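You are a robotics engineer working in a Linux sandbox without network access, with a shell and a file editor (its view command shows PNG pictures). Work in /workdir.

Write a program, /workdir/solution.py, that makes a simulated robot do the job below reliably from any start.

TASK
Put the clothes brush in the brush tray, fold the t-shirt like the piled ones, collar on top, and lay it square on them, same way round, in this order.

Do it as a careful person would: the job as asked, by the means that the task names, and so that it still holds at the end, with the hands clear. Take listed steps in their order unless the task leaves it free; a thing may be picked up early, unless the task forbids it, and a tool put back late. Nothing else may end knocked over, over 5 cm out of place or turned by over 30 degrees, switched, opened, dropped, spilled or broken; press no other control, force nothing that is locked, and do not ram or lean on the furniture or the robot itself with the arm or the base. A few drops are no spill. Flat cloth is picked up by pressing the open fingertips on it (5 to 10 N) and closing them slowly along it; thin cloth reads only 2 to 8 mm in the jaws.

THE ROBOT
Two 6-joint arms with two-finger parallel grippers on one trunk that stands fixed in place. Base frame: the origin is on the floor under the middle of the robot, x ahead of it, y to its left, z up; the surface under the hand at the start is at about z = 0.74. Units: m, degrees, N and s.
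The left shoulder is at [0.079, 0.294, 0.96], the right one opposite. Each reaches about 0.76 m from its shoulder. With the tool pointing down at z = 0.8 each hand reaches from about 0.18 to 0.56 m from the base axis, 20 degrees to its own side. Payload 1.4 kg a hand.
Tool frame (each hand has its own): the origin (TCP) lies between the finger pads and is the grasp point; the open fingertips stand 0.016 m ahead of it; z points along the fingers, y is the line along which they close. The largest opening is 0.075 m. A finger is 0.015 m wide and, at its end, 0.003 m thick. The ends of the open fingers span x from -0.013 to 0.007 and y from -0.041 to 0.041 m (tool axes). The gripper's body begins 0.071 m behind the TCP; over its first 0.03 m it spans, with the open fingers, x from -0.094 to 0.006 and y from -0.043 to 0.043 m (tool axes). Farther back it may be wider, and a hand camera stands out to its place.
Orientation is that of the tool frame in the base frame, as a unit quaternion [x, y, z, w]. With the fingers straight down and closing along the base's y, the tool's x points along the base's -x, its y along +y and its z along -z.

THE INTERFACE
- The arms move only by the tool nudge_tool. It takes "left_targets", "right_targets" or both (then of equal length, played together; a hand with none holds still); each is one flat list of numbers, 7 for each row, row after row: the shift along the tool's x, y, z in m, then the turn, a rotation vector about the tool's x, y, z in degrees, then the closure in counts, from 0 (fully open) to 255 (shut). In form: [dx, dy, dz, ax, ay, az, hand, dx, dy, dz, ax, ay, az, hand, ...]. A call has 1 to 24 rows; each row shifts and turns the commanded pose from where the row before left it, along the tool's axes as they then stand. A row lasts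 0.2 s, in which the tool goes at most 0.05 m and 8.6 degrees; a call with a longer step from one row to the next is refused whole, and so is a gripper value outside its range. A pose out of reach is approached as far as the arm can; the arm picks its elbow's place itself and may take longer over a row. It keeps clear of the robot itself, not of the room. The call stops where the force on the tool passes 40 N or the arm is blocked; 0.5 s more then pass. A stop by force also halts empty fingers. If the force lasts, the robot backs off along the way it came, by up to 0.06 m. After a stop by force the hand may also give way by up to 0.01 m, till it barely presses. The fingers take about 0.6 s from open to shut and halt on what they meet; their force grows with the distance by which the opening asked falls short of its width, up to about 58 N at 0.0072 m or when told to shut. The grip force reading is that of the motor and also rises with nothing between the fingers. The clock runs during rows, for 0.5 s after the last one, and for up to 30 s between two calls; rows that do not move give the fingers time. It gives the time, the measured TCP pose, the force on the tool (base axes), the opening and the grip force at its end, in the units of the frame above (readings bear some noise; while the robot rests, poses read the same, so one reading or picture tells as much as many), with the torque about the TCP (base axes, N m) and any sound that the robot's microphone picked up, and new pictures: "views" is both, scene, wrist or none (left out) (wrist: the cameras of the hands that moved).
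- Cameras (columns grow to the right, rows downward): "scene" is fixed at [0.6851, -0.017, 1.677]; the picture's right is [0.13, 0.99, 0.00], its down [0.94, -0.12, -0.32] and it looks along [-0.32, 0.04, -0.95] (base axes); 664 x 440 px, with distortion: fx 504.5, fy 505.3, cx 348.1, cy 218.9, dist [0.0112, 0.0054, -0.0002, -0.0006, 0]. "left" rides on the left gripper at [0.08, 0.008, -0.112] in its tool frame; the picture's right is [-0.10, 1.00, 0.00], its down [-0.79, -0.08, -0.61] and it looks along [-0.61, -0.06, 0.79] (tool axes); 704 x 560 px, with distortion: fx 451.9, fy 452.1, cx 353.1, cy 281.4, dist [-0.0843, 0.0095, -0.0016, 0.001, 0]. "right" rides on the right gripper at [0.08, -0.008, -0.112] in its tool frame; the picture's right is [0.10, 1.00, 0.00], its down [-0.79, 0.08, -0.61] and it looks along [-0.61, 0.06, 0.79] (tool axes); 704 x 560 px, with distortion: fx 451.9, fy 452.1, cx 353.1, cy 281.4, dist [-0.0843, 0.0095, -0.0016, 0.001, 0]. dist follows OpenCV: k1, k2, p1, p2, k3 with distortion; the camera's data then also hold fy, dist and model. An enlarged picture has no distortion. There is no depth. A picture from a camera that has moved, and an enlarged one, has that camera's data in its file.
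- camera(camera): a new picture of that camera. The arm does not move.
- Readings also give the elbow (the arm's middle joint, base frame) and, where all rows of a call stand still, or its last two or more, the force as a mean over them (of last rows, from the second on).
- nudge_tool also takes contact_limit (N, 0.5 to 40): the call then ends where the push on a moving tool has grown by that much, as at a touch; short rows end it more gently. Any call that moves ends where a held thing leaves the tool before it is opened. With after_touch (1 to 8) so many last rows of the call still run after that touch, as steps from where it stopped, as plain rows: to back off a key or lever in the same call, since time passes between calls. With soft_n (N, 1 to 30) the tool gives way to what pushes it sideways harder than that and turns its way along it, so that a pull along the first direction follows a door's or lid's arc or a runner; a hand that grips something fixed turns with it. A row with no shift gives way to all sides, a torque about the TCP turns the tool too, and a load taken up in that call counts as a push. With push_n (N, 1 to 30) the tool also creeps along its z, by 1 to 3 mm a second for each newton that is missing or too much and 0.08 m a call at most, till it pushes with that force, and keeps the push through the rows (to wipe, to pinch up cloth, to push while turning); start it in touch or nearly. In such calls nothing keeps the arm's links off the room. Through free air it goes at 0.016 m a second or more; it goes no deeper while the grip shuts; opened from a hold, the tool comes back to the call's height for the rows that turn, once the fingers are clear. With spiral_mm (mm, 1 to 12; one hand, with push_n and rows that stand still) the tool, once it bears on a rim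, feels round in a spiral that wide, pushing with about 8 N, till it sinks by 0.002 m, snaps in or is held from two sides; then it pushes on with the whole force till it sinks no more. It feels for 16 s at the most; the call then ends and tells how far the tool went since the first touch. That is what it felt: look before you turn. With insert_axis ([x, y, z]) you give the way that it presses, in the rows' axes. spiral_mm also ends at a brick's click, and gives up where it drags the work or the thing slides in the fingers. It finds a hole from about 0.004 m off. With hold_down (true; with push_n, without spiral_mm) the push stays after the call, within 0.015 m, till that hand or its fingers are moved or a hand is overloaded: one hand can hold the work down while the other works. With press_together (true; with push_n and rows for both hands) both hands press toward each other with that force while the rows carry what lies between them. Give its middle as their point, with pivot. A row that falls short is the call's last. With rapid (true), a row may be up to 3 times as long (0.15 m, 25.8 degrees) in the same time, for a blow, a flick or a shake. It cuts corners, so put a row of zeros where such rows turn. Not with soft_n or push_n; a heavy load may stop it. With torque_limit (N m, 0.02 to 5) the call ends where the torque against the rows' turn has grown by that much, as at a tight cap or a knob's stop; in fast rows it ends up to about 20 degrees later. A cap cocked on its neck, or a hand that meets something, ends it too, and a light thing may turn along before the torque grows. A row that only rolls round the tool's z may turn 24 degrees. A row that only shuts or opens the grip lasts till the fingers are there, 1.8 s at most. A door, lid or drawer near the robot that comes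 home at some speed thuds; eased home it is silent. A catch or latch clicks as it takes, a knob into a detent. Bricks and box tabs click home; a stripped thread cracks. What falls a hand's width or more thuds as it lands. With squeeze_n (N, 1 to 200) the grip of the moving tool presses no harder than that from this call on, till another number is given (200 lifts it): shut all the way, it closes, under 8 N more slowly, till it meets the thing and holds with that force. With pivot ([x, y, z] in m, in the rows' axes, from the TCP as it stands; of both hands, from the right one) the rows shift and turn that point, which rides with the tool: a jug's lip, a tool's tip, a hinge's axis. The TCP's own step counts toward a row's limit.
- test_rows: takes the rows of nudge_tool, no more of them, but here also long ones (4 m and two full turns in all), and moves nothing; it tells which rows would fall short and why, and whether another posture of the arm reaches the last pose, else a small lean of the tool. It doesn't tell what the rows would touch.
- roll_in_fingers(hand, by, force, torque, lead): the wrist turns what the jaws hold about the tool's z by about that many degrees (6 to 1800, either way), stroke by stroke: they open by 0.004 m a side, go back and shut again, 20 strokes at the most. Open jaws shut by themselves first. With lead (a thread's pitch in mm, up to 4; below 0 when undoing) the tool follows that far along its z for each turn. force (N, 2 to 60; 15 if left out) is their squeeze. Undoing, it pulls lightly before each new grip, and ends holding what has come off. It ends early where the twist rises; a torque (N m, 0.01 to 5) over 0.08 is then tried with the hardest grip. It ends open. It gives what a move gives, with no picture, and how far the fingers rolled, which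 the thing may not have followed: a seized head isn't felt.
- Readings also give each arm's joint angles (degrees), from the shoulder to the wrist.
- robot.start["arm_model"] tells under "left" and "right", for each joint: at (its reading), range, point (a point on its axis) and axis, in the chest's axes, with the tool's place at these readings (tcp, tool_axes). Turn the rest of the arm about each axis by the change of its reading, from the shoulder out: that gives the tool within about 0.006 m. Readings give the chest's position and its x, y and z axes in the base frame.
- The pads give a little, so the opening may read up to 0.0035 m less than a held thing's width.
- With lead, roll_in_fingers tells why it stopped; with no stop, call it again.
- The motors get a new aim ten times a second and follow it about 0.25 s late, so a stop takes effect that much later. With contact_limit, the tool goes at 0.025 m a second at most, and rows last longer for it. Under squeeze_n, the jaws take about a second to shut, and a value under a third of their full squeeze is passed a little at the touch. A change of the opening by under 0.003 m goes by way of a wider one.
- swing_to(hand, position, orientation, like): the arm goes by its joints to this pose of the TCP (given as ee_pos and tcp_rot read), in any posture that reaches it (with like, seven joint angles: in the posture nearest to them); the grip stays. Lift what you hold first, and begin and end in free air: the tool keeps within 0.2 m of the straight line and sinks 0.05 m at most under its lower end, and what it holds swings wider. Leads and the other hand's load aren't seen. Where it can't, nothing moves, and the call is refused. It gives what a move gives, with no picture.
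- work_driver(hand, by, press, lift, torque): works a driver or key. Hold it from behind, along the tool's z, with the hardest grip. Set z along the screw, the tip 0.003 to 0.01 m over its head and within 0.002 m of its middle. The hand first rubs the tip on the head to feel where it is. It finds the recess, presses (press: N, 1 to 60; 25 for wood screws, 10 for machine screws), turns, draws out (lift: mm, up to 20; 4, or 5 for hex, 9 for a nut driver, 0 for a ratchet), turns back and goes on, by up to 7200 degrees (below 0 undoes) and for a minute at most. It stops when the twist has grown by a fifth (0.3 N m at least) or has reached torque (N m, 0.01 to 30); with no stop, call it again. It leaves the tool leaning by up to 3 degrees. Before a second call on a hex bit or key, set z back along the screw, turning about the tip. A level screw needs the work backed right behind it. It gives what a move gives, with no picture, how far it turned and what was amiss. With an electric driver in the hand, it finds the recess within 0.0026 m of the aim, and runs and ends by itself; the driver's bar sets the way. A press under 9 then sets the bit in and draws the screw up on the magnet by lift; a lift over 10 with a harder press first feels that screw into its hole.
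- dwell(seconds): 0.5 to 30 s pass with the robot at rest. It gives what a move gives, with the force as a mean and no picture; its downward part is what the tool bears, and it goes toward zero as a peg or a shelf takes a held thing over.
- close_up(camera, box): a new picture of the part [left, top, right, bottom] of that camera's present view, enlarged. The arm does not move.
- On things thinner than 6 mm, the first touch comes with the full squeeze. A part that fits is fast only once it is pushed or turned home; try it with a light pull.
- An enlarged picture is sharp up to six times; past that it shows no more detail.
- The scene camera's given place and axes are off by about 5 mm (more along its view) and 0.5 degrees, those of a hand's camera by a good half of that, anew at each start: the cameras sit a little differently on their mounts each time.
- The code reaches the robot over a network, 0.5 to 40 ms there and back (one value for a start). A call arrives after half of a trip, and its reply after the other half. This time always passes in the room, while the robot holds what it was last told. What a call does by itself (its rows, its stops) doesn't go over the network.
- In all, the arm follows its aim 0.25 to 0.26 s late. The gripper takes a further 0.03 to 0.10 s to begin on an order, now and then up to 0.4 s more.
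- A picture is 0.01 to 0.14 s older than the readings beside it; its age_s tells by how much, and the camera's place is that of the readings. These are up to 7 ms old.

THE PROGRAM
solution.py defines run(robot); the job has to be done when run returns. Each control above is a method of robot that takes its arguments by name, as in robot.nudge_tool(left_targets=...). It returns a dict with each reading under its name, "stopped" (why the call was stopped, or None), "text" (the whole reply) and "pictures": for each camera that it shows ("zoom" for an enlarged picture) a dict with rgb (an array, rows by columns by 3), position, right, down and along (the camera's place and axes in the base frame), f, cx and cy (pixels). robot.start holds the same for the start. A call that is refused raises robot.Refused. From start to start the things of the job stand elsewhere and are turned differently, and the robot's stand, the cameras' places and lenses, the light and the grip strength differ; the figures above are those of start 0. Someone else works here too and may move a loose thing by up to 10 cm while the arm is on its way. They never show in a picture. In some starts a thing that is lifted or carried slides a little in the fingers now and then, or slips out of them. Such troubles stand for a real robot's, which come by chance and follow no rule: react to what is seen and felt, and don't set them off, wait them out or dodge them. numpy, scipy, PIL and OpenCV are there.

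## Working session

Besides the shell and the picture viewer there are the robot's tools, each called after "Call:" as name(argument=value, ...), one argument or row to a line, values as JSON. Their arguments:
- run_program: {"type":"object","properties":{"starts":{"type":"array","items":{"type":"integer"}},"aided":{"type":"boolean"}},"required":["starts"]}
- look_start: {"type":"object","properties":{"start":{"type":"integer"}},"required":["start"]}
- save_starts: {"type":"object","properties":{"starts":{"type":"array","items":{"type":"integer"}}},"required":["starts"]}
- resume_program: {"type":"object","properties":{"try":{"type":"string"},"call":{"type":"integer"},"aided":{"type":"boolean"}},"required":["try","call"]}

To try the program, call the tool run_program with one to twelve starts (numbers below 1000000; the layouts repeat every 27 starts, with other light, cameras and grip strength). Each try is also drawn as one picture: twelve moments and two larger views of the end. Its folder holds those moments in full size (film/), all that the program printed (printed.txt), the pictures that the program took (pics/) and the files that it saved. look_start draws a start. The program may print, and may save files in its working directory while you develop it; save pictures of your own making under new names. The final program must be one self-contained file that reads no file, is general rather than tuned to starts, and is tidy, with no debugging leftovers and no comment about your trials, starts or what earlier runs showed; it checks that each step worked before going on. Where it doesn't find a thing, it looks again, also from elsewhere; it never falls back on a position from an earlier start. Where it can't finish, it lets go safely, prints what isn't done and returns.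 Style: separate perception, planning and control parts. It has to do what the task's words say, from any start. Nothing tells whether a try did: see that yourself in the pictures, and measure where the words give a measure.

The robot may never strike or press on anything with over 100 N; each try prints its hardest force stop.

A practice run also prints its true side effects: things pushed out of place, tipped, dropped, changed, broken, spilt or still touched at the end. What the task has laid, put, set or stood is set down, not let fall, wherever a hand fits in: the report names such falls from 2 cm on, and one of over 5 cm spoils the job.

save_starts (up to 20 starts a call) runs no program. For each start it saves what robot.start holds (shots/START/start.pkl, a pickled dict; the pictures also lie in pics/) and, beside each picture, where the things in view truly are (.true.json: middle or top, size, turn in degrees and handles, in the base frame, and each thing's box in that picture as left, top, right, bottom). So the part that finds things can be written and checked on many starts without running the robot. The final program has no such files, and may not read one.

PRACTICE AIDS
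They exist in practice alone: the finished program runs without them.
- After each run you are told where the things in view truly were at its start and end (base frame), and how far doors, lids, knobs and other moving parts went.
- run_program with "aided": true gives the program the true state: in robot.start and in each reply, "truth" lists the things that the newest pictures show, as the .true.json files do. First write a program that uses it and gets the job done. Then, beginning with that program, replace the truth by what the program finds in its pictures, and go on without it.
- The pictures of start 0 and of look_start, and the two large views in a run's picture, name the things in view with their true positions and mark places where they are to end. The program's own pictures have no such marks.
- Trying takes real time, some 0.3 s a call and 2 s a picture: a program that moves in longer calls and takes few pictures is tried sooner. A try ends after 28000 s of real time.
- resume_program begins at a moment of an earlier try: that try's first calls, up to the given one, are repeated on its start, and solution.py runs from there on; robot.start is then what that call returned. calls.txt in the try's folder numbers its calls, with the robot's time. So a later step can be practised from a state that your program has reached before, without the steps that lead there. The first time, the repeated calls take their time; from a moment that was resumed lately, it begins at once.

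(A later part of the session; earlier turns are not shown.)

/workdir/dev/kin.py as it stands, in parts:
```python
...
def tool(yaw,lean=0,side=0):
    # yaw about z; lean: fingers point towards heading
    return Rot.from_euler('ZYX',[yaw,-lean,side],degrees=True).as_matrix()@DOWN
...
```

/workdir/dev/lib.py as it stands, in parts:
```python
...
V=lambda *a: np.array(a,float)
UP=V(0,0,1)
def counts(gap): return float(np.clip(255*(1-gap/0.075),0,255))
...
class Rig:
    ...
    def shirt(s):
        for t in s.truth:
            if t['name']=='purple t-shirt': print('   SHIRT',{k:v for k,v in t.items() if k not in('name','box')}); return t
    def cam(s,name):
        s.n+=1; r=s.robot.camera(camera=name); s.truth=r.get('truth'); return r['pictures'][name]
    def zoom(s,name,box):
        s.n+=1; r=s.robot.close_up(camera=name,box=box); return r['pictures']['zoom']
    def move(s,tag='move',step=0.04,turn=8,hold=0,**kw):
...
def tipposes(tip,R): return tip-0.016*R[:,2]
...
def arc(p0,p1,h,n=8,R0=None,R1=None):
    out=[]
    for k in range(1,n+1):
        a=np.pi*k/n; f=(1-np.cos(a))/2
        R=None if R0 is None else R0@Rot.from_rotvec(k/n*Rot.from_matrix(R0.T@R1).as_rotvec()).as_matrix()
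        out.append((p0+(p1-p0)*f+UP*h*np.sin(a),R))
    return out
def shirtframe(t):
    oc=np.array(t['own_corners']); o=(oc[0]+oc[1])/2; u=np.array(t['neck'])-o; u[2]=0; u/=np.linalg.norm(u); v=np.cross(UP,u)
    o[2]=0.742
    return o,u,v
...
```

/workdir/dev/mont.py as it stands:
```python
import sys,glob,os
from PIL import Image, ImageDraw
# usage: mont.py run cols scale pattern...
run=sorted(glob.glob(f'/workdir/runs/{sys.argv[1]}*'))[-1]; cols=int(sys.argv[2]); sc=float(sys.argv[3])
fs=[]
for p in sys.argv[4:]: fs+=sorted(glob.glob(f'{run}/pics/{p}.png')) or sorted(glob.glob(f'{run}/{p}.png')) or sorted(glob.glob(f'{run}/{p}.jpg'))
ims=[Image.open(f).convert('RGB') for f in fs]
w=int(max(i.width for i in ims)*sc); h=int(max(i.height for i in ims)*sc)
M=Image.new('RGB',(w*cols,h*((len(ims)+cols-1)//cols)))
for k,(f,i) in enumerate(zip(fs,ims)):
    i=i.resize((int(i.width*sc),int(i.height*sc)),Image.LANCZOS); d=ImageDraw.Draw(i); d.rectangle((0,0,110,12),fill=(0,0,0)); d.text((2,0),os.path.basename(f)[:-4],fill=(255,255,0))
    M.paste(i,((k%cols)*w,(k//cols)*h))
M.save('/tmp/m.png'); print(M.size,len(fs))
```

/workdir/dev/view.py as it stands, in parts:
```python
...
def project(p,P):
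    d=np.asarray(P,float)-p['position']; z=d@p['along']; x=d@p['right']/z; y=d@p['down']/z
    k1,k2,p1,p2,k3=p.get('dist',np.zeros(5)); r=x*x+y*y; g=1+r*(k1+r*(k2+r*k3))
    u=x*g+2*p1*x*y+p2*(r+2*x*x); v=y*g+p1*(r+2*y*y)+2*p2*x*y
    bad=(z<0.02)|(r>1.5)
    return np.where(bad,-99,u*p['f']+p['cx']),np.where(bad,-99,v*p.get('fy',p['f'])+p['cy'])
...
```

Call:
resume_program(
  try="006_start0",
  call=10,
  aided=true,
)

```text
start 0: the program ran to its end; ended at 46 s after 16 calls; force stops 0; side effects: clothes brush was let fall 3 cm into its place; picture: runs/008_start0/film.png
truly, at the start (base frame, m): clothes brush middle [0.47, 0.14, 0.761], turned -25.0 degrees; brush tray top [0.613, -0.196, 0.744], turned -108.0 degrees; purple t-shirt middle [0.469, 0.24, 0.742], its own corners (two of the hem, then the upper outer ends) [[0.209, 0.058, 0.742], [0.209, 0.422, 0.743], [0.596, 0.515, 0.743], [0.596, -0.035, 0.743]], the middle of its top edge [0.693, 0.24, 0.742], 100% lying open; folded purple t-shirt middle [0.334, -0.216, 0.792], turned -90.0 degrees; folded purple t-shirt middle [0.334, -0.214, 0.771], turned -89.0 degrees; folded purple t-shirt middle [0.337, -0.222, 0.75], turned -91.0 degrees; brush tray middle [0.613, -0.196, 0.752], turned -108.0 degrees
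truly, at the end (base frame, m): clothes brush middle [0.611, -0.191, 0.761], turned -85.0 degrees; brush tray top [0.614, -0.196, 0.744], turned -108.0 degrees; purple t-shirt middle [0.476, 0.229, 0.748], its own corners (two of the hem, then the upper outer ends) [[0.228, 0.126, 0.748], [0.216, 0.333, 0.756], [0.553, 0.27, 0.785], [0.56, 0.191, 0.753]], the middle of its top edge [0.702, 0.224, 0.742], 54% lying open; folded purple t-shirt middle [0.334, -0.216, 0.792], turned -90.0 degrees; folded purple t-shirt middle [0.334, -0.214, 0.771], turned -89.0 degrees; folded purple t-shirt middle [0.337, -0.222, 0.75], turned -91.0 degrees; brush tray middle [0.614, -0.196, 0.752], turned -108.0 degrees
 0.757], [0.72, 0.172, 0.751]], 'top_z': 0.783, 'own_corners': [[0.228, 0.127, 0.748], [0.218, 0.38, 0.742], [0.589, 0.492, 0.742], [0.559, 0.19, 0.753]], 'lies_open': 0.74, 'neck': [0.702, 0.224, 0.742]}
[7] open t=31.7 real=72 stop=None
      left [0.522 0.246 0.778] err [-2.  0.  1.] ang 0.7 F [-4.6 -0.4  1.2] gap 0.0249 gf 0.0
[8] up t=34.2 real=78 stop=None
      left [0.356 0.477 0.949] err [ 5. -3. -1.] ang 1.7 F [-0.7 -0.1 -0.8] gap 0.0249 gf 0.0
   SHIRT {'centre': [0.477, 0.252, 0.745], 'corners': [[0.589, 0.492, 0.742], [0.218, 0.38, 0.742], [0.237, 0.09, 0.753], [0.721, 0.171, 0.751]], 'top_z': 0.772, 'own_corners': [[0.228, 0.126, 0.748], [0.218, 0.38, 0.742], [0.589, 0.492, 0.742], [0.56, 0.19, 0.751]], 'lies_open': 0.74, 'neck': [0.702, 0.224, 0.742]}
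[10] above t=36.1 real=84 stop=None
      left [0.519 0.456 0.77 ] err [-6.  3.  0.] ang 1.4 F [ 0.1 -0.4  1.1] gap 0.04 gf 0.1
[11] down t=37.3 real=91 stop=None
      left [0.526 0.454 0.757] err [-4.  4.  7.] ang 1.0 F [-7.8 -1.1 14.7] gap 0.04 gf 0.1
[12] close t=39.0 real=109 stop=None
      left [0.533 0.441 0.758] err [3. 6. 8.] ang 1.2 F [ 0.6  3.3 13.6] gap 0.0019 gf 57.7
   SHIRT {'centre': [0.477, 0.253, 0.745], 'corners': [[0.58, 0.484, 0.751], [0.217, 0.379, 0.742], [0.237, 0.09, 0.753], [0.721, 0.171, 0.751]], 'top_z': 0.772, 'own_corners': [[0.228, 0.126, 0.748], [0.217, 0.379, 0.742], [0.58, 0.484, 0.751], [0.56, 0.19, 0.751]], 'lies_open': 0.74, 'neck': [0.702, 0.224, 0.742]}
[13] arc t=41.9 real=138 stop=None
      left [0.522 0.219 0.781] err [-2.  3.  3.] ang 0.9 F [0.4 0.9 1.4] gap 0.0019 gf 58.0
   SHIRT {'centre': [0.475, 0.228, 0.749], 'corners': [[0.695, 0.307, 0.752], [0.221, 0.351, 0.753], [0.237, 0.09, 0.753], [0.721, 0.172, 0.751]], 'top_z': 0.791, 'own_corners': [[0.228, 0.126, 0.748], [0.216, 0.332, 0.755], [0.551, 0.267, 0.786], [0.56, 0.19, 0.751]], 'lies_open': 0.54, 'neck': [0.702, 0.225, 0.742]}
[14] open t=43.0 real=149 stop=None
      left [0.524 0.22  0.78 ] err [0. 4. 2.] ang 0.5 F [-5.2  1.   1.4] gap 0.0251 gf 0.0
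[15] up t=45.8 real=162 stop=None
      left [0.353 0.479 0.947] err [ 2. -1. -4.] ang 1.3 F [-0.8 -0.7 -1.3] gap 0.0251 gf 0.1
   SHIRT {'centre': [0.476, 0.229, 0.748], 'corners': [[0.696, 0.31, 0.747], [0.221, 0.351, 0.752], [0.237, 0.09, 0.753], [0.721, 0.172, 0.751]], 'top_z': 0.791, 'own_corners': [[0.228, 0.126, 0.748], [0.216, 0.333, 0.756], [0.553, 0.27, 0.785], [0.56, 0.191, 0.753]], 'lies_open': 0.54, 'neck': [0.702, 0.224, 0.742]}
```

```bash
cd /workdir; cut -c1-330 runs/008*/printed.txt | head -16; ls runs/008*/pics/*.png | xargs -n1 basename | tr '\n' ' '; python3 dev/mont.py 008 4 0.6 '*_left'; cp /tmp/m.png /tmp/m1.png;  python3 dev/view.py 008 2 0.0012 '02*_scene' '03*_scene'
```

```text
[1] move t=21.4 real=1 stop=None
      left [0.301 0.451 0.949] err [ 1.  1. -1.] ang 0.7 F [-4.2 -2.6 -1.4] gap 0.0753 gf 0.0
      right [ 0.303 -0.352  0.949] err [ 2. -3. -1.] ang 0.4 F [ 2.5 -0.6  0.8] gap 0.0733 gf 0.1
   SHIRT {'centre': [0.468, 0.232, 0.742], 'corners': [[0.593, 0.505, 0.742], [0.212, 0.415, 0.742], [0.215, 0.05, 0.742], [0.593, -0.04, 0.742]], 'top_z': 0.75, 'own_corners': [[0.215, 0.05, 0.742], [0.212, 0.415, 0.742], [0.593, 0.505, 0.742], [0.593, -0.04, 0.742]], 'lies_open': 1.0, 'neck': [0.688, 0.23, 0.742]}
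[3] above t=24.7 real=7 stop=None
      left [0.51  0.01  0.768] err [-8.  1.  0.] ang 1.6 F [0.3 0.  1. ] gap 0.04 gf 0.1
[4] down t=25.8 real=16 stop=None
      left [0.535 0.002 0.761] err [ 8. -6. 13.] ang 2.7 F [-5.6  2.8 13.1] gap 0.04 gf 0.1
[5] close t=27.5 real=33 stop=None
      left [0.542 0.009 0.762] err [ 16. -15.  14.] ang 5.3 F [ 3.1 -3.9  7.6] gap 0.003 gf 41.3
   SHIRT {'centre': [0.483, 0.213, 0.742], 'corners': [[0.589, 0.492, 0.742], [0.22, 0.383, 0.742], [0.236, 0.019, 0.742], [0.624, -0.028, 0.742]], 'top_z': 0.759, 'own_corners': [[0.236, 0.019, 0.742], [0.22, 0.383, 0.742], [0.589, 0.492, 0.742], [0.605, -0.044, 0.742]], 'lies_open': 1.0, 'neck': [0.703, 0.224, 0.742]}
[6] arc t=30.6 real=63 stop=None
      left [0.521 0.247 0.779] err [-3.  1.  1.] ang 0.9 F [-2.   1.2  2.3] gap 0.003 gf 40.9
   SHIRT {'centre': [0.477, 0.253, 0.746], 'corners': [[0.589, 0.492, 0.742], [0.218, 0.38, 0.742], [0.237, 0.092, 0.757], [0.72, 0.172, 0.751]], 'top_z': 0.783, 'own_corners': [[0.228, 0.127, 0.748], [0.218, 0.38, 0.742], [0.589, 0.492, 0.742], [0.559, 0.19, 0.753]], 'lies_open': 0.74, 'neck': [0.702, 0.224, 0.742]}
[7] open t=31.7 real=72 stop=None
      left [0.522 0.246 0.778] err [-2.  0.  1.] ang 0.7 F [-4.6 -0.4  1.2] gap 0.0249 gf 0.0
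017_scene.png 018_left.png 020_left.png 026_scene.png 027_left.png 029_left.png 034_scene.png (1688, 336) 4
(584, 1834, 3) 2
```

View /tmp/m1.png

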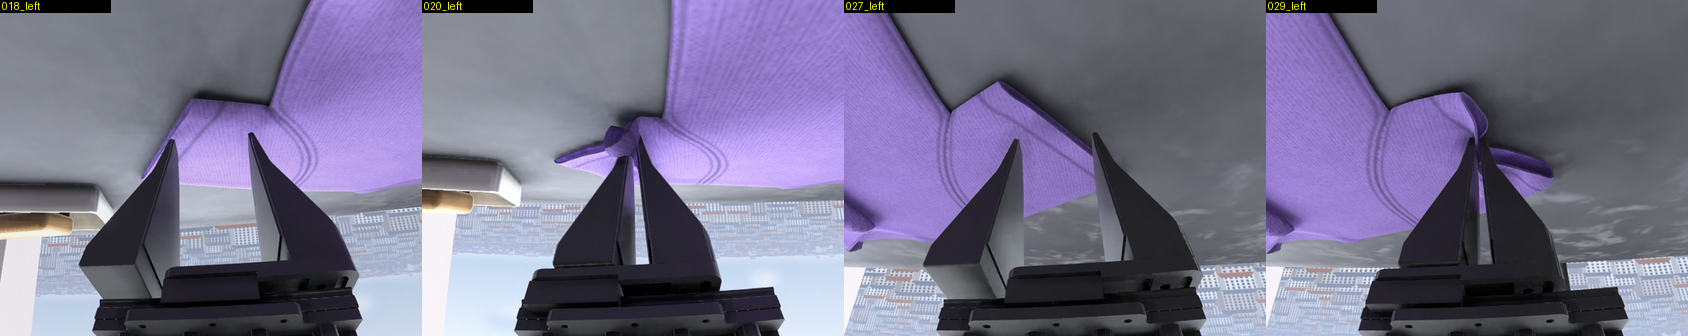

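View /tmp/m.png

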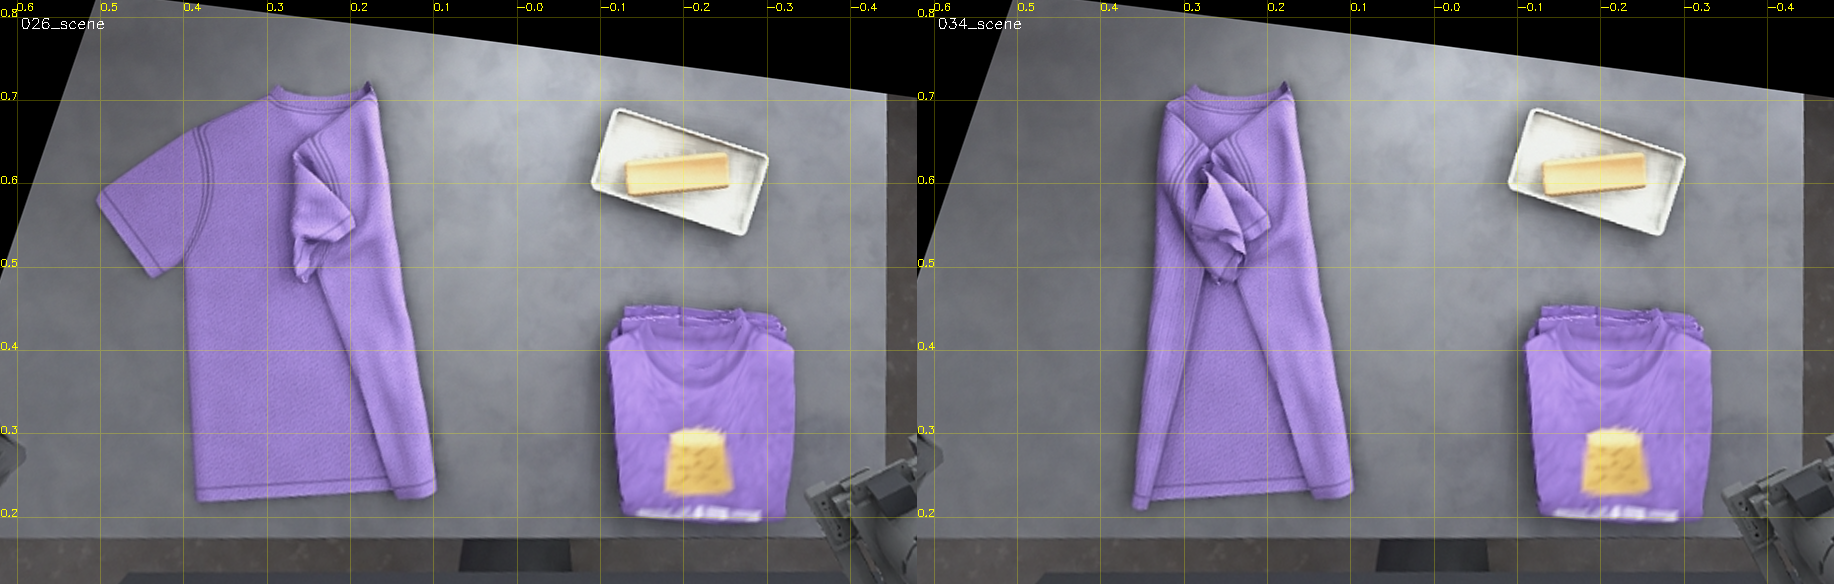

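```bash
cd /workdir; cat >> dev/lib.py <<'EOF'
def pinch3(g,spec,gap=0.035,push=5,views=None,nclose=5,high=0.05,axis=True):
    op=counts(gap)
    g.move('above',**{n:[(tipposes(t,R)+[0,0,high],R,op),(tipposes(t,R)+[0,0,0.008],)] for n,(t,R) in spec.items()},views=views)
    n0=list(spec)[0]
    ax=dict(insert_axis=[float(x) for x in g.h[n0].aimR.T@-UP]) if axis else {}
    aims={n:(g.h[n].aim.copy(),g.h[n].aimR.copy(),g.h[n].pos.copy()) for n in spec}
    g.move('close',**{n:[(None,)]*5+[(None,None,op+(255-op)*k/nclose) for k in range(1,nclose+1)]+[(None,)] for n in spec},push_n=push,views=views,**ax)
    for n in spec: g.h[n].aimR=aims[n][1]
def heading(d): return np.degrees(np.arctan2(d[1],d[0]))
EOF
cat > solution.py <<'EOF'
import sys; sys.path.insert(0,'/workdir/dev')
from lib import *
def run(robot):
    g=Rig(robot,(0,0))
    L,Rr=g.h['left'],g.h['right']; g.cam('scene')
    o,u,v=shirtframe(g.shirt())
    for side in (-1,1):
        a=heading(u)
        R0=tool(a+side*31,30 if side<0 else 20); R1=tool(a-side*31,25)
        tip=o+0.345*u+side*0.247*v
        pinch3(g,dict(left=(tip,R0)),views='wrist'); g.cam('scene'); t=g.shirt()
        oc=np.array(t['own_corners']); 
        if side<0: o,u,v=shirtframe(t)
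        p0=L.aim.copy(); p1=tipposes(o+(0.345+0.02)*u+side*(0.215-0.235)*v,R1)+[0,0,0.02]
        A=arc(p0,p1,0.09,6,R0,R1)
        g.move('arc',left=A,step=0.03); g.shirt()
        g.move('open',left=[(None,None,counts(0.025))],hold=1)
        g.move('up',left=[(L.aim+[0,0,0.08],),(V(0.35,0.48,0.95),tool(0,0))]); g.cam('scene'); g.shirt()
EOF
```

```text
(no output)
```

Call:
resume_program(
  try="008_start0",
  call=11,
  aided=true,
)

```text
start 0: the program ran to its end; ended at 53 s after 15 calls; force stops 0; side effects: clothes brush was let fall 3 cm into its place; picture: runs/009_start0/film.png
truly, at the start (base frame, m): clothes brush middle [0.47, 0.14, 0.761], turned -25.0 degrees; brush tray top [0.613, -0.196, 0.744], turned -108.0 degrees; purple t-shirt middle [0.469, 0.24, 0.742], its own corners (two of the hem, then the upper outer ends) [[0.209, 0.058, 0.742], [0.209, 0.422, 0.743], [0.596, 0.515, 0.743], [0.596, -0.035, 0.743]], the middle of its top edge [0.693, 0.24, 0.742], 100% lying open; folded purple t-shirt middle [0.334, -0.216, 0.792], turned -90.0 degrees; folded purple t-shirt middle [0.334, -0.214, 0.771], turned -89.0 degrees; folded purple t-shirt middle [0.337, -0.222, 0.75], turned -91.0 degrees; brush tray middle [0.613, -0.196, 0.752], turned -108.0 degrees
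truly, at the end (base frame, m): clothes brush middle [0.611, -0.191, 0.761], turned -85.0 degrees; brush tray top [0.614, -0.196, 0.744], turned -108.0 degrees; purple t-shirt middle [0.474, 0.232, 0.748], its own corners (two of the hem, then the upper outer ends) [[0.221, 0.121, 0.747], [0.264, 0.396, 0.742], [0.613, 0.188, 0.763], [0.592, 0.284, 0.76]], the middle of its top edge [0.693, 0.237, 0.742], 56% lying open; folded purple t-shirt middle [0.334, -0.216, 0.792], turned -90.0 degrees; folded purple t-shirt middle [0.334, -0.214, 0.771], turned -89.0 degrees; folded purple t-shirt middle [0.337, -0.222, 0.75], turned -91.0 degrees; brush tray middle [0.614, -0.196, 0.752], turned -108.0 degrees
T {'centre': [0.471, 0.255, 0.745], 'corners': [[0.597, 0.496, 0.742], [0.217, 0.41, 0.742], [0.215, 0.106, 0.751], [0.689, 0.135, 0.746]], 'top_z': 0.766, 'own_corners': [[0.216, 0.119, 0.747], [0.217, 0.41, 0.742], [0.597, 0.496, 0.742], [0.598, 0.266, 0.758]], 'lies_open': 0.79, 'neck': [0.692, 0.22, 0.742]}
[6] open t=37.2 real=102 stop=None
      left [0.564 0.241 0.769] err [-11.   2.  -8.] ang 1.0 F [-2.6  0.3  0.8] gap 0.025 gf 0.1
[7] up t=40.0 real=112 stop=None
      left [0.342 0.484 0.942] err [-9.  4. -9.] ang 1.7 F [ 1.2 -0.5 -1.9] gap 0.025 gf 0.2
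   SHIRT {'centre': [0.471, 0.255, 0.745], 'corners': [[0.597, 0.496, 0.741], [0.217, 0.41, 0.742], [0.215, 0.106, 0.751], [0.689, 0.135, 0.745]], 'top_z': 0.767, 'own_corners': [[0.216, 0.119, 0.747], [0.217, 0.41, 0.742], [0.597, 0.496, 0.741], [0.595, 0.272, 0.761]], 'lies_open': 0.8, 'neck': [0.692, 0.22, 0.742]}
[9] above t=42.4 real=119 stop=None
      left [0.548 0.469 0.761] err [-12.   3.  -5.] ang 1.1 F [-0.3 -0.5  2.1] gap 0.0352 gf 0.0
[10] close t=45.1 real=136 stop=None
      left [0.555 0.469 0.759] err [-5.  3. -6.] ang 1.0 F [4.8 0.7 7.7] gap 0.0019 gf 58.0
   SHIRT {'centre': [0.471, 0.264, 0.745], 'corners': [[0.602, 0.484, 0.75], [0.211, 0.41, 0.742], [0.221, 0.106, 0.751], [0.692, 0.151, 0.744]], 'top_z': 0.769, 'own_corners': [[0.221, 0.12, 0.747], [0.211, 0.41, 0.742], [0.582, 0.498, 0.752], [0.592, 0.287, 0.762]], 'lies_open': 0.79, 'neck': [0.693, 0.236, 0.742]}
[12] arc t=48.6 real=163 stop=None
      left [0.57  0.208 0.773] err [-5.  3. -4.] ang 2.8 F [ 0.  -0.3  2.4] gap 0.002 gf 57.9
   SHIRT {'centre': [0.474, 0.233, 0.748], 'corners': [[0.685, 0.331, 0.749], [0.263, 0.397, 0.742], [0.22, 0.108, 0.751], [0.693, 0.151, 0.744]], 'top_z': 0.777, 'own_corners': [[0.221, 0.121, 0.747], [0.263, 0.397, 0.742], [0.597, 0.208, 0.777], [0.592, 0.282, 0.762]], 'lies_open': 0.56, 'neck': [0.693, 0.237, 0.742]}
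[13] open t=49.7 real=168 stop=None
      left [0.572 0.207 0.772] err [-2.  1. -5.] ang 1.2 F [ 1.2 -0.3  1.6] gap 0.0248 gf 0.0
[14] up t=52.6 real=176 stop=None
      left [0.349 0.478 0.941] err [-1. -2. -9.] ang 1.4 F [ 0.8  1.1 -2.3] gap 0.0248 gf 0.0
   SHIRT {'centre': [0.474, 0.232, 0.748], 'corners': [[0.685, 0.332, 0.747], [0.264, 0.396, 0.742], [0.22, 0.108, 0.751], [0.693, 0.151, 0.744]], 'top_z': 0.776, 'own_corners': [[0.221, 0.121, 0.747], [0.264, 0.396, 0.742], [0.613, 0.188, 0.763], [0.592, 0.284, 0.76]], 'lies_open': 0.56, 'neck': [0.693, 0.237, 0.742]}
```

```bash
cd /workdir; cut -c1-330 runs/009*/printed.txt | head -10; ls runs/009*/pics/*.png | xargs -n1 basename | tr '\n' ' '; python3 dev/mont.py 009 4 0.6 '*_left'; cp /tmp/m.png /tmp/m1.png;  python3 dev/view.py 009 2 0.0012 '02*_scene' '03*_scene'
```

```text
   SHIRT {'centre': [0.468, 0.232, 0.742], 'corners': [[0.593, 0.505, 0.742], [0.212, 0.415, 0.742], [0.215, 0.05, 0.742], [0.593, -0.04, 0.742]], 'top_z': 0.75, 'own_corners': [[0.215, 0.05, 0.742], [0.212, 0.415, 0.742], [0.593, 0.505, 0.742], [0.593, -0.04, 0.742]], 'lies_open': 1.0, 'neck': [0.688, 0.23, 0.742]}
[2] above t=25.1 real=9 stop=None
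      left [ 0.547 -0.013  0.765] err [-4. -1.  0.] ang 1.5 F [-1.  -1.2  1.8] gap 0.035 gf 0.1
[3] close t=28.2 real=36 stop=None
      left [ 0.558 -0.018  0.761] err [ 7. -6. -3.] ang 2.0 F [0.1 0.5 7.8] gap 0.0022 gf 58.6
   SHIRT {'centre': [0.472, 0.224, 0.742], 'corners': [[0.597, 0.496, 0.742], [0.217, 0.41, 0.742], [0.214, 0.045, 0.742], [0.607, -0.027, 0.754]], 'top_z': 0.76, 'own_corners': [[0.214, 0.045, 0.742], [0.217, 0.41, 0.742], [0.597, 0.496, 0.742], [0.589, -0.042, 0.758]], 'lies_open': 1.0, 'neck': [0.692, 0.22, 0.742]}
[5] arc t=31.5 real=68 stop=None
      left [0.561 0.24  0.769] err [-14.   1.  -8.] ang 2.3 F [-5.6  0.9  0.9] gap 0.0022 gf 58.0
   SHIRT {'centre': [0.471, 0.255, 0.745], 'corners': [[0.597, 0.496, 0.742], [0.217, 0.41, 0.742], [0.215, 0.106, 0.751], [0.689, 0.135, 0.746]], 'top_z': 0.766, 'own_corners': [[0.216, 0.119, 0.747], [0.217, 0.41, 0.742], [0.597, 0.496, 0.742], [0.598, 0.266, 0.758]], 'lies_open': 0.79, 'neck': [0.692, 0.22, 0.742]}
[6] open t=37.2 real=102 stop=None
017_scene.png 018_left.png 019_left.png 021_scene.png 026_scene.png 027_left.png 028_left.png 030_scene.png 035_scene.png (1688, 336) 4
(1168, 1834, 3) 4
```

View /tmp/m1.png

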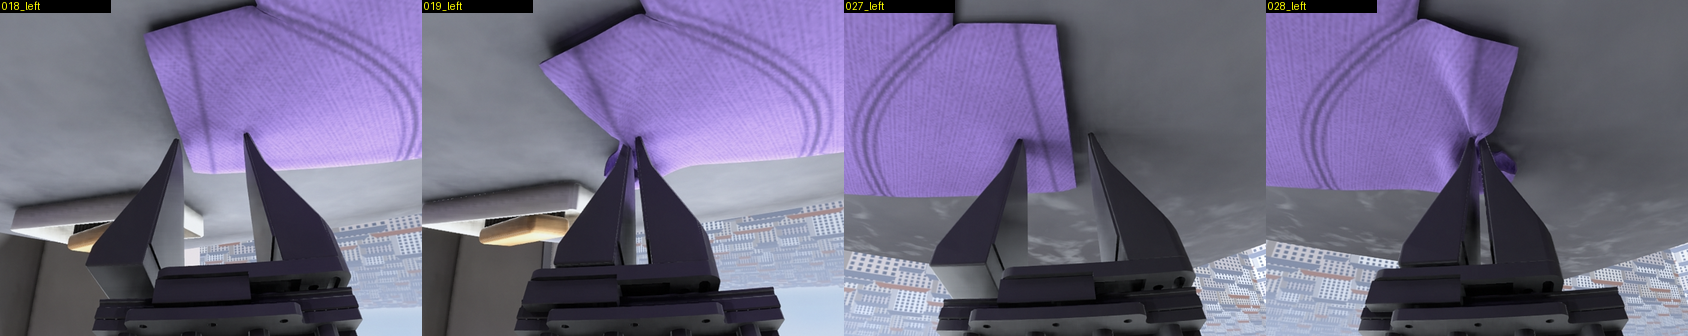

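View /tmp/m.png

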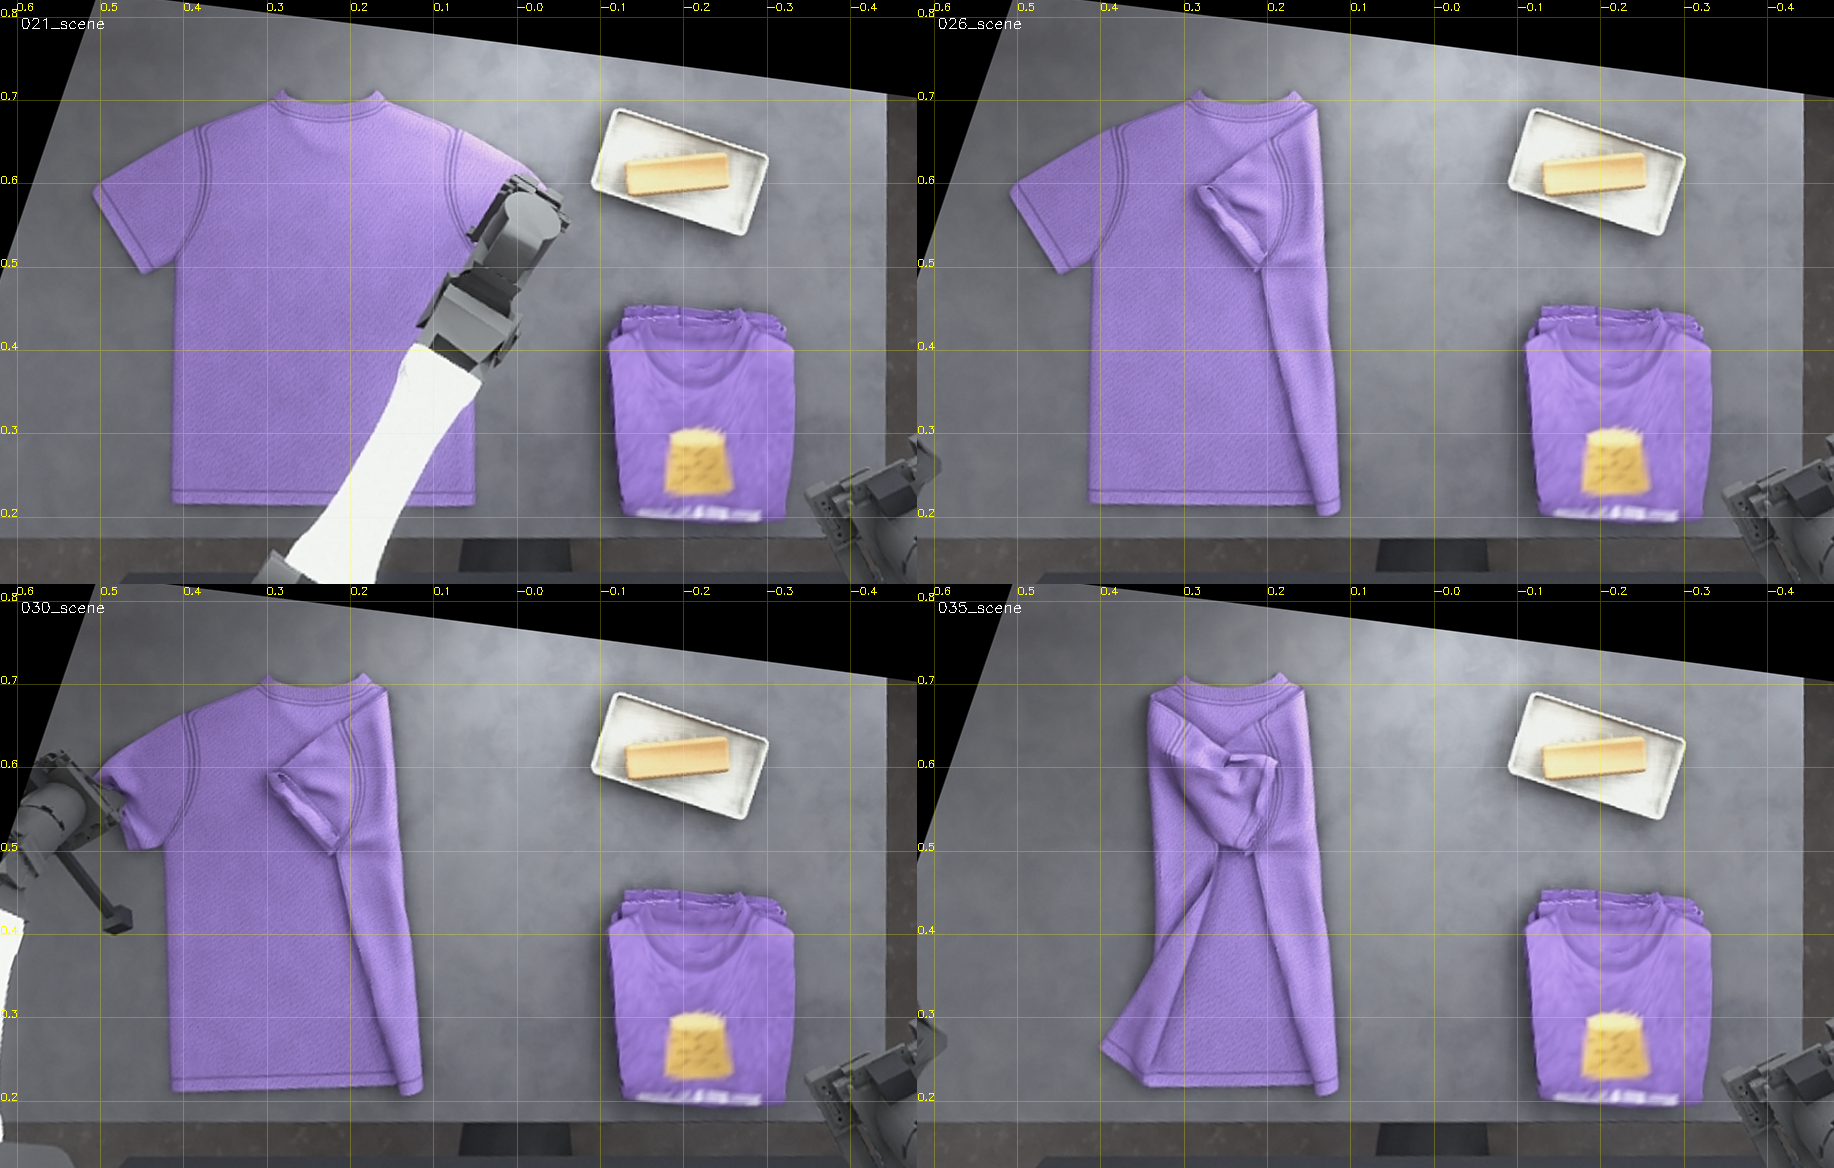

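```bash
cd /workdir; cat runs/009*/calls.txt | tail -17 | tr '\n' ';'; cat > solution.py <<'EOF'
import sys; sys.path.insert(0,'/workdir/dev')
from lib import *
def run(robot):
    g=Rig(robot,(255,0))
    L,Rr=g.h['left'],g.h['right']; g.cam('scene'); g.shirt()
    u=V(1,-0.045,0); v=np.cross(UP,u)
    R0=L.aimR; R1=tool(-2.5-31,25)
    p0=L.aim.copy(); p1=V(0.572,0.205,0.777)
    A=arc(p0,p1,0.125,8,R0,R1)
    g.move('arc',left=A,step=0.03); g.shirt()
    g.move('open',left=[(None,None,counts(0.025))],hold=1)
    g.move('up',left=[(L.aim+[0,0,0.08],),(V(0.35,0.48,0.95),tool(0,0))]); g.cam('scene'); g.shirt()
EOF
```

```text
10 19.6 s nudge_tool;11 21.4 s nudge_tool;12 21.4 s camera;13 25.1 s nudge_tool;14 28.2 s nudge_tool;15 28.2 s camera;16 31.5 s nudge_tool;17 37.2 s nudge_tool;18 40.0 s nudge_tool;19 40.0 s camera;20 42.4 s nudge_tool;21 45.1 s nudge_tool;22 45.1 s camera;23 48.6 s nudge_tool;24 49.7 s nudge_tool;25 52.6 s nudge_tool;26 52.6 s camera;
```

Call:
resume_program(
  try="009_start0",
  call=21,
  aided=true,
)

```text
start 0: the program ran to its end; ended at 53 s after 5 calls; force stops 0; side effects: clothes brush was let fall 3 cm into its place; picture: runs/010_start0/film.png
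truly, at the start (base frame, m): clothes brush middle [0.47, 0.14, 0.761], turned -25.0 degrees; brush tray top [0.613, -0.196, 0.744], turned -108.0 degrees; purple t-shirt middle [0.469, 0.24, 0.742], its own corners (two of the hem, then the upper outer ends) [[0.209, 0.058, 0.742], [0.209, 0.422, 0.743], [0.596, 0.515, 0.743], [0.596, -0.035, 0.743]], the middle of its top edge [0.693, 0.24, 0.742], 100% lying open; folded purple t-shirt middle [0.334, -0.216, 0.792], turned -90.0 degrees; folded purple t-shirt middle [0.334, -0.214, 0.771], turned -89.0 degrees; folded purple t-shirt middle [0.337, -0.222, 0.75], turned -91.0 degrees; brush tray middle [0.613, -0.196, 0.752], turned -108.0 degrees
truly, at the end (base frame, m): clothes brush middle [0.611, -0.191, 0.761], turned -85.0 degrees; brush tray top [0.614, -0.196, 0.744], turned -108.0 degrees; purple t-shirt middle [0.476, 0.234, 0.748], its own corners (two of the hem, then the upper outer ends) [[0.22, 0.131, 0.747], [0.234, 0.35, 0.75], [0.608, 0.194, 0.749], [0.593, 0.287, 0.755]], the middle of its top edge [0.693, 0.24, 0.742], 54% lying open; folded purple t-shirt middle [0.334, -0.216, 0.792], turned -90.0 degrees; folded purple t-shirt middle [0.334, -0.214, 0.771], turned -89.0 degrees; folded purple t-shirt middle [0.337, -0.222, 0.75], turned -91.0 degrees; brush tray middle [0.614, -0.196, 0.752], turned -108.0 degrees
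   SHIRT {'centre': [0.471, 0.264, 0.745], 'corners': [[0.602, 0.484, 0.75], [0.211, 0.41, 0.742], [0.221, 0.106, 0.751], [0.692, 0.151, 0.744]], 'top_z': 0.769, 'own_corners': [[0.221, 0.12, 0.747], [0.211, 0.41, 0.742], [0.582, 0.498, 0.752], [0.592, 0.287, 0.762]], 'lies_open': 0.79, 'neck': [0.693, 0.236, 0.742]}
[2] arc t=48.8 real=29 stop=None
      left [0.566 0.209 0.772] err [-6.  3. -5.] ang 3.6 F [ 1.2 -0.5  1.3] gap 0.0019 gf 57.8
   SHIRT {'centre': [0.476, 0.235, 0.748], 'corners': [[0.242, 0.374, 0.76], [0.219, 0.117, 0.75], [0.693, 0.154, 0.744], [0.708, 0.299, 0.742]], 'top_z': 0.788, 'own_corners': [[0.22, 0.131, 0.747], [0.234, 0.35, 0.749], [0.6, 0.194, 0.751], [0.593, 0.287, 0.755]], 'lies_open': 0.54, 'neck': [0.693, 0.24, 0.742]}
[3] open t=49.9 real=38 stop=None
      left [0.57  0.208 0.772] err [-3.  2. -6.] ang 2.1 F [-2.9  0.6  1.3] gap 0.0246 gf 0.1
[4] up t=52.8 real=47 stop=None
      left [0.352 0.476 0.945] err [ 2. -5. -5.] ang 1.2 F [-0.2 -0.6 -1.7] gap 0.0246 gf 0.0
   SHIRT {'centre': [0.476, 0.234, 0.748], 'corners': [[0.243, 0.374, 0.759], [0.219, 0.117, 0.75], [0.694, 0.154, 0.744], [0.708, 0.299, 0.742]], 'top_z': 0.788, 'own_corners': [[0.22, 0.131, 0.747], [0.234, 0.35, 0.75], [0.608, 0.194, 0.749], [0.593, 0.287, 0.755]], 'lies_open': 0.54, 'neck': [0.693, 0.24, 0.742]}
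```

```bash
cd /workdir; python3 dev/view.py 010 2 0.0012 '*_scene'
```

```text
(584, 1834, 3) 2
```

View /tmp/m.png

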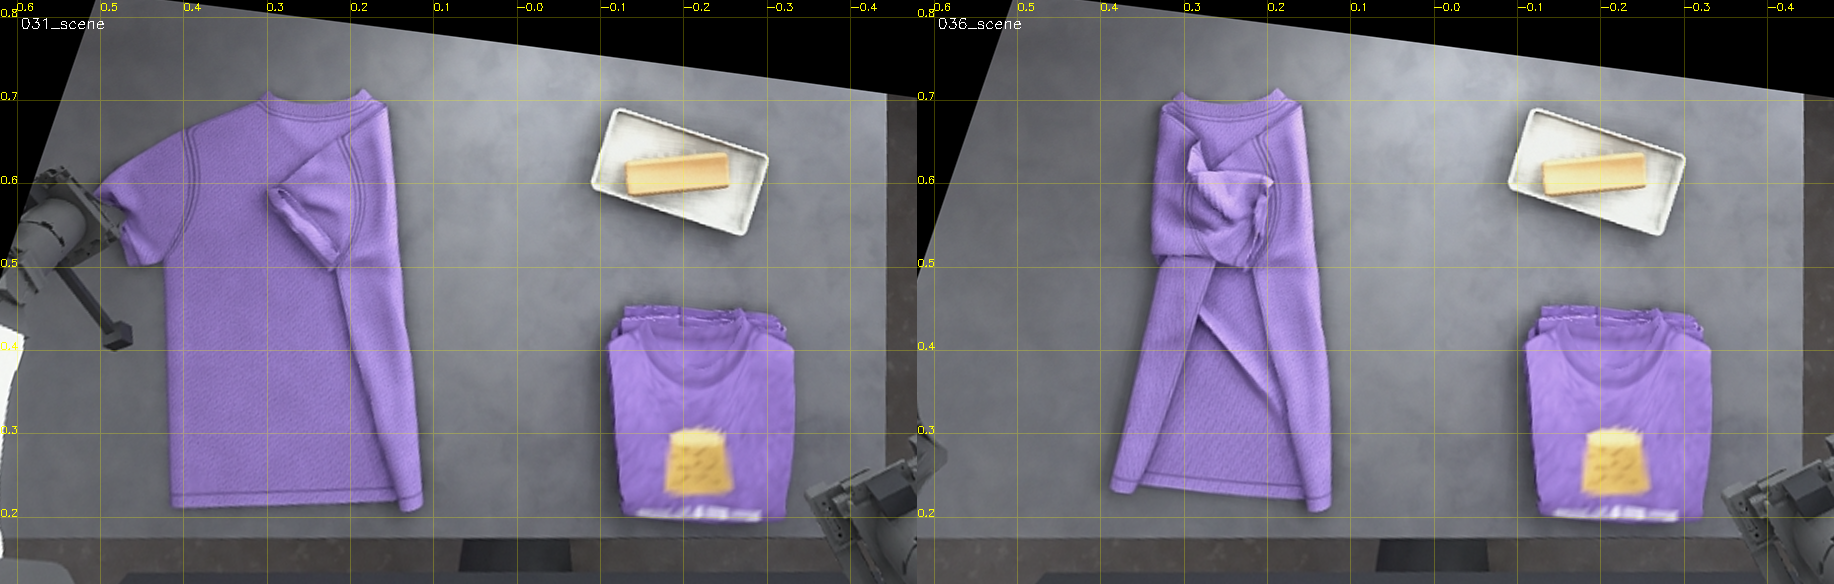

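```bash
cd /workdir; cat >> dev/lib.py <<'EOF'
def zoom_at(g,c,half):
    from view import project
    p=g.scene; u,v=project(p,c); s=half*p['f']/np.linalg.norm(np.array(c)-p['position'])
    return g.zoom('scene',[int(max(0,u-s*1.5)),int(max(0,v-s)),int(min(664,u+s*1.5)),int(min(440,v+s))])
EOF
cat > solution.py <<'EOF'
import sys; sys.path.insert(0,'/workdir/dev')
from lib import *
def run(robot):
    g=Rig(robot,(counts(0.025),0))
    L,Rr=g.h['left'],g.h['right']; g.scene=g.cam('scene'); g.shirt()
    zoom_at(g,V(0.27,0.26,0.75),0.12)
    R0=tool(-25,-15); R1=tool(25,-15)
    tip=V(0.278,0.383,0.742)
    g.move(left=[(V(0.33,0.38,0.85),R0)])
    pinch3(g,dict(left=(tip,R0)),views='wrist'); g.shirt()
    p0=L.aim.copy(); p1=tipposes(V(0.242,0.285,0.742),R1)+[0,0,0.012]
    g.move('arc',left=arc(p0,p1,0.05,6,R0,R1),step=0.03); g.shirt()
    g.move('open',left=[(None,None,counts(0.025))],hold=1)
    g.move('up',left=[(L.aim+[0.02,0,0.08],),(V(0.35,0.48,0.95),tool(0,0))]); g.cam('scene'); g.shirt()
    zoom_at(g,V(0.27,0.26,0.75),0.12)
EOF
```

```text
(no output)
```

Call:
resume_program(
  try="009_start0",
  call=25,
  aided=true,
)

```text
start 0: the program ran to its end; ended at 65 s after 10 calls; force stops 0; side effects: clothes brush was let fall 3 cm into its place; picture: runs/011_start0/film.png
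truly, at the start (base frame, m): clothes brush middle [0.47, 0.14, 0.761], turned -25.0 degrees; brush tray top [0.613, -0.196, 0.744], turned -108.0 degrees; purple t-shirt middle [0.469, 0.24, 0.742], its own corners (two of the hem, then the upper outer ends) [[0.209, 0.058, 0.742], [0.209, 0.422, 0.743], [0.596, 0.515, 0.743], [0.596, -0.035, 0.743]], the middle of its top edge [0.693, 0.24, 0.742], 100% lying open; folded purple t-shirt middle [0.334, -0.216, 0.792], turned -90.0 degrees; folded purple t-shirt middle [0.334, -0.214, 0.771], turned -89.0 degrees; folded purple t-shirt middle [0.337, -0.222, 0.75], turned -91.0 degrees; brush tray middle [0.613, -0.196, 0.752], turned -108.0 degrees
truly, at the end (base frame, m): clothes brush middle [0.611, -0.191, 0.761], turned -85.0 degrees; brush tray top [0.614, -0.196, 0.744], turned -108.0 degrees; purple t-shirt middle [0.473, 0.233, 0.747], its own corners (two of the hem, then the upper outer ends) [[0.221, 0.121, 0.747], [0.264, 0.4, 0.744], [0.612, 0.187, 0.763], [0.592, 0.284, 0.761]], the middle of its top edge [0.693, 0.237, 0.742], 56% lying open; folded purple t-shirt middle [0.334, -0.216, 0.792], turned -90.0 degrees; folded purple t-shirt middle [0.334, -0.214, 0.771], turned -89.0 degrees; folded purple t-shirt middle [0.337, -0.222, 0.75], turned -91.0 degrees; brush tray middle [0.614, -0.196, 0.752], turned -108.0 degrees
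   SHIRT {'centre': [0.474, 0.232, 0.748], 'corners': [[0.685, 0.332, 0.747], [0.264, 0.396, 0.742], [0.22, 0.108, 0.751], [0.693, 0.151, 0.744]], 'top_z': 0.776, 'own_corners': [[0.221, 0.121, 0.747], [0.264, 0.396, 0.742], [0.613, 0.188, 0.763], [0.592, 0.284, 0.76]], 'lies_open': 0.56, 'neck': [0.693, 0.237, 0.742]}
[3] move t=54.0 real=3 stop=None
      left [0.323 0.383 0.857] err [-8.  3.  6.] ang 1.1 F [-1.5 -0.6  1.2] gap 0.0249 gf 0.1
[4] above t=55.3 real=5 stop=None
      left [0.272 0.384 0.775] err [-10.   3.   9.] ang 1.5 F [ 0.9 -0.5  0.7] gap 0.0351 gf 0.0
[5] close t=58.8 real=24 stop=None
      left [0.271 0.387 0.759] err [-11.   5.  -7.] ang 1.9 F [-0.7 -0.4  7.1] gap 0.0 gf 44.3
   SHIRT {'centre': [0.473, 0.233, 0.748], 'corners': [[0.685, 0.332, 0.747], [0.265, 0.401, 0.745], [0.22, 0.108, 0.751], [0.693, 0.151, 0.744]], 'top_z': 0.775, 'own_corners': [[0.221, 0.121, 0.747], [0.265, 0.401, 0.745], [0.612, 0.187, 0.763], [0.592, 0.284, 0.761]], 'lies_open': 0.56, 'neck': [0.693, 0.237, 0.742]}
[6] arc t=61.7 real=33 stop=None
      left [0.247 0.289 0.768] err [ 1.  2. -2.] ang 2.6 F [-0.1  0.3  1.4] gap 0.0 gf 44.7
   SHIRT {'centre': [0.473, 0.233, 0.747], 'corners': [[0.685, 0.332, 0.747], [0.264, 0.4, 0.744], [0.22, 0.108, 0.751], [0.693, 0.151, 0.744]], 'top_z': 0.775, 'own_corners': [[0.221, 0.121, 0.747], [0.264, 0.4, 0.744], [0.612, 0.187, 0.763], [0.592, 0.284, 0.761]], 'lies_open': 0.56, 'neck': [0.693, 0.237, 0.742]}
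[7] open t=62.8 real=34 stop=None
      left [0.248 0.288 0.767] err [ 2.  1. -3.] ang 1.9 F [ 1.2  0.4 -0.5] gap 0.0252 gf 0.1
[8] up t=65.1 real=37 stop=None
      left [0.36  0.477 0.942] err [10. -4. -9.] ang 1.4 F [-3.9 -1.8 -1.2] gap 0.0252 gf 0.0
   SHIRT {'centre': [0.473, 0.233, 0.747], 'corners': [[0.685, 0.332, 0.747], [0.264, 0.4, 0.744], [0.22, 0.108, 0.751], [0.693, 0.151, 0.744]], 'top_z': 0.775, 'own_corners': [[0.221, 0.121, 0.747], [0.264, 0.4, 0.744], [0.612, 0.187, 0.763], [0.592, 0.284, 0.761]], 'lies_open': 0.56, 'neck': [0.693, 0.237, 0.742]}
```

```bash
cd /workdir; python3 dev/mont.py 011 2 1 '*_zoom' '*_left'
```

```text
(1408, 1120) 4
```

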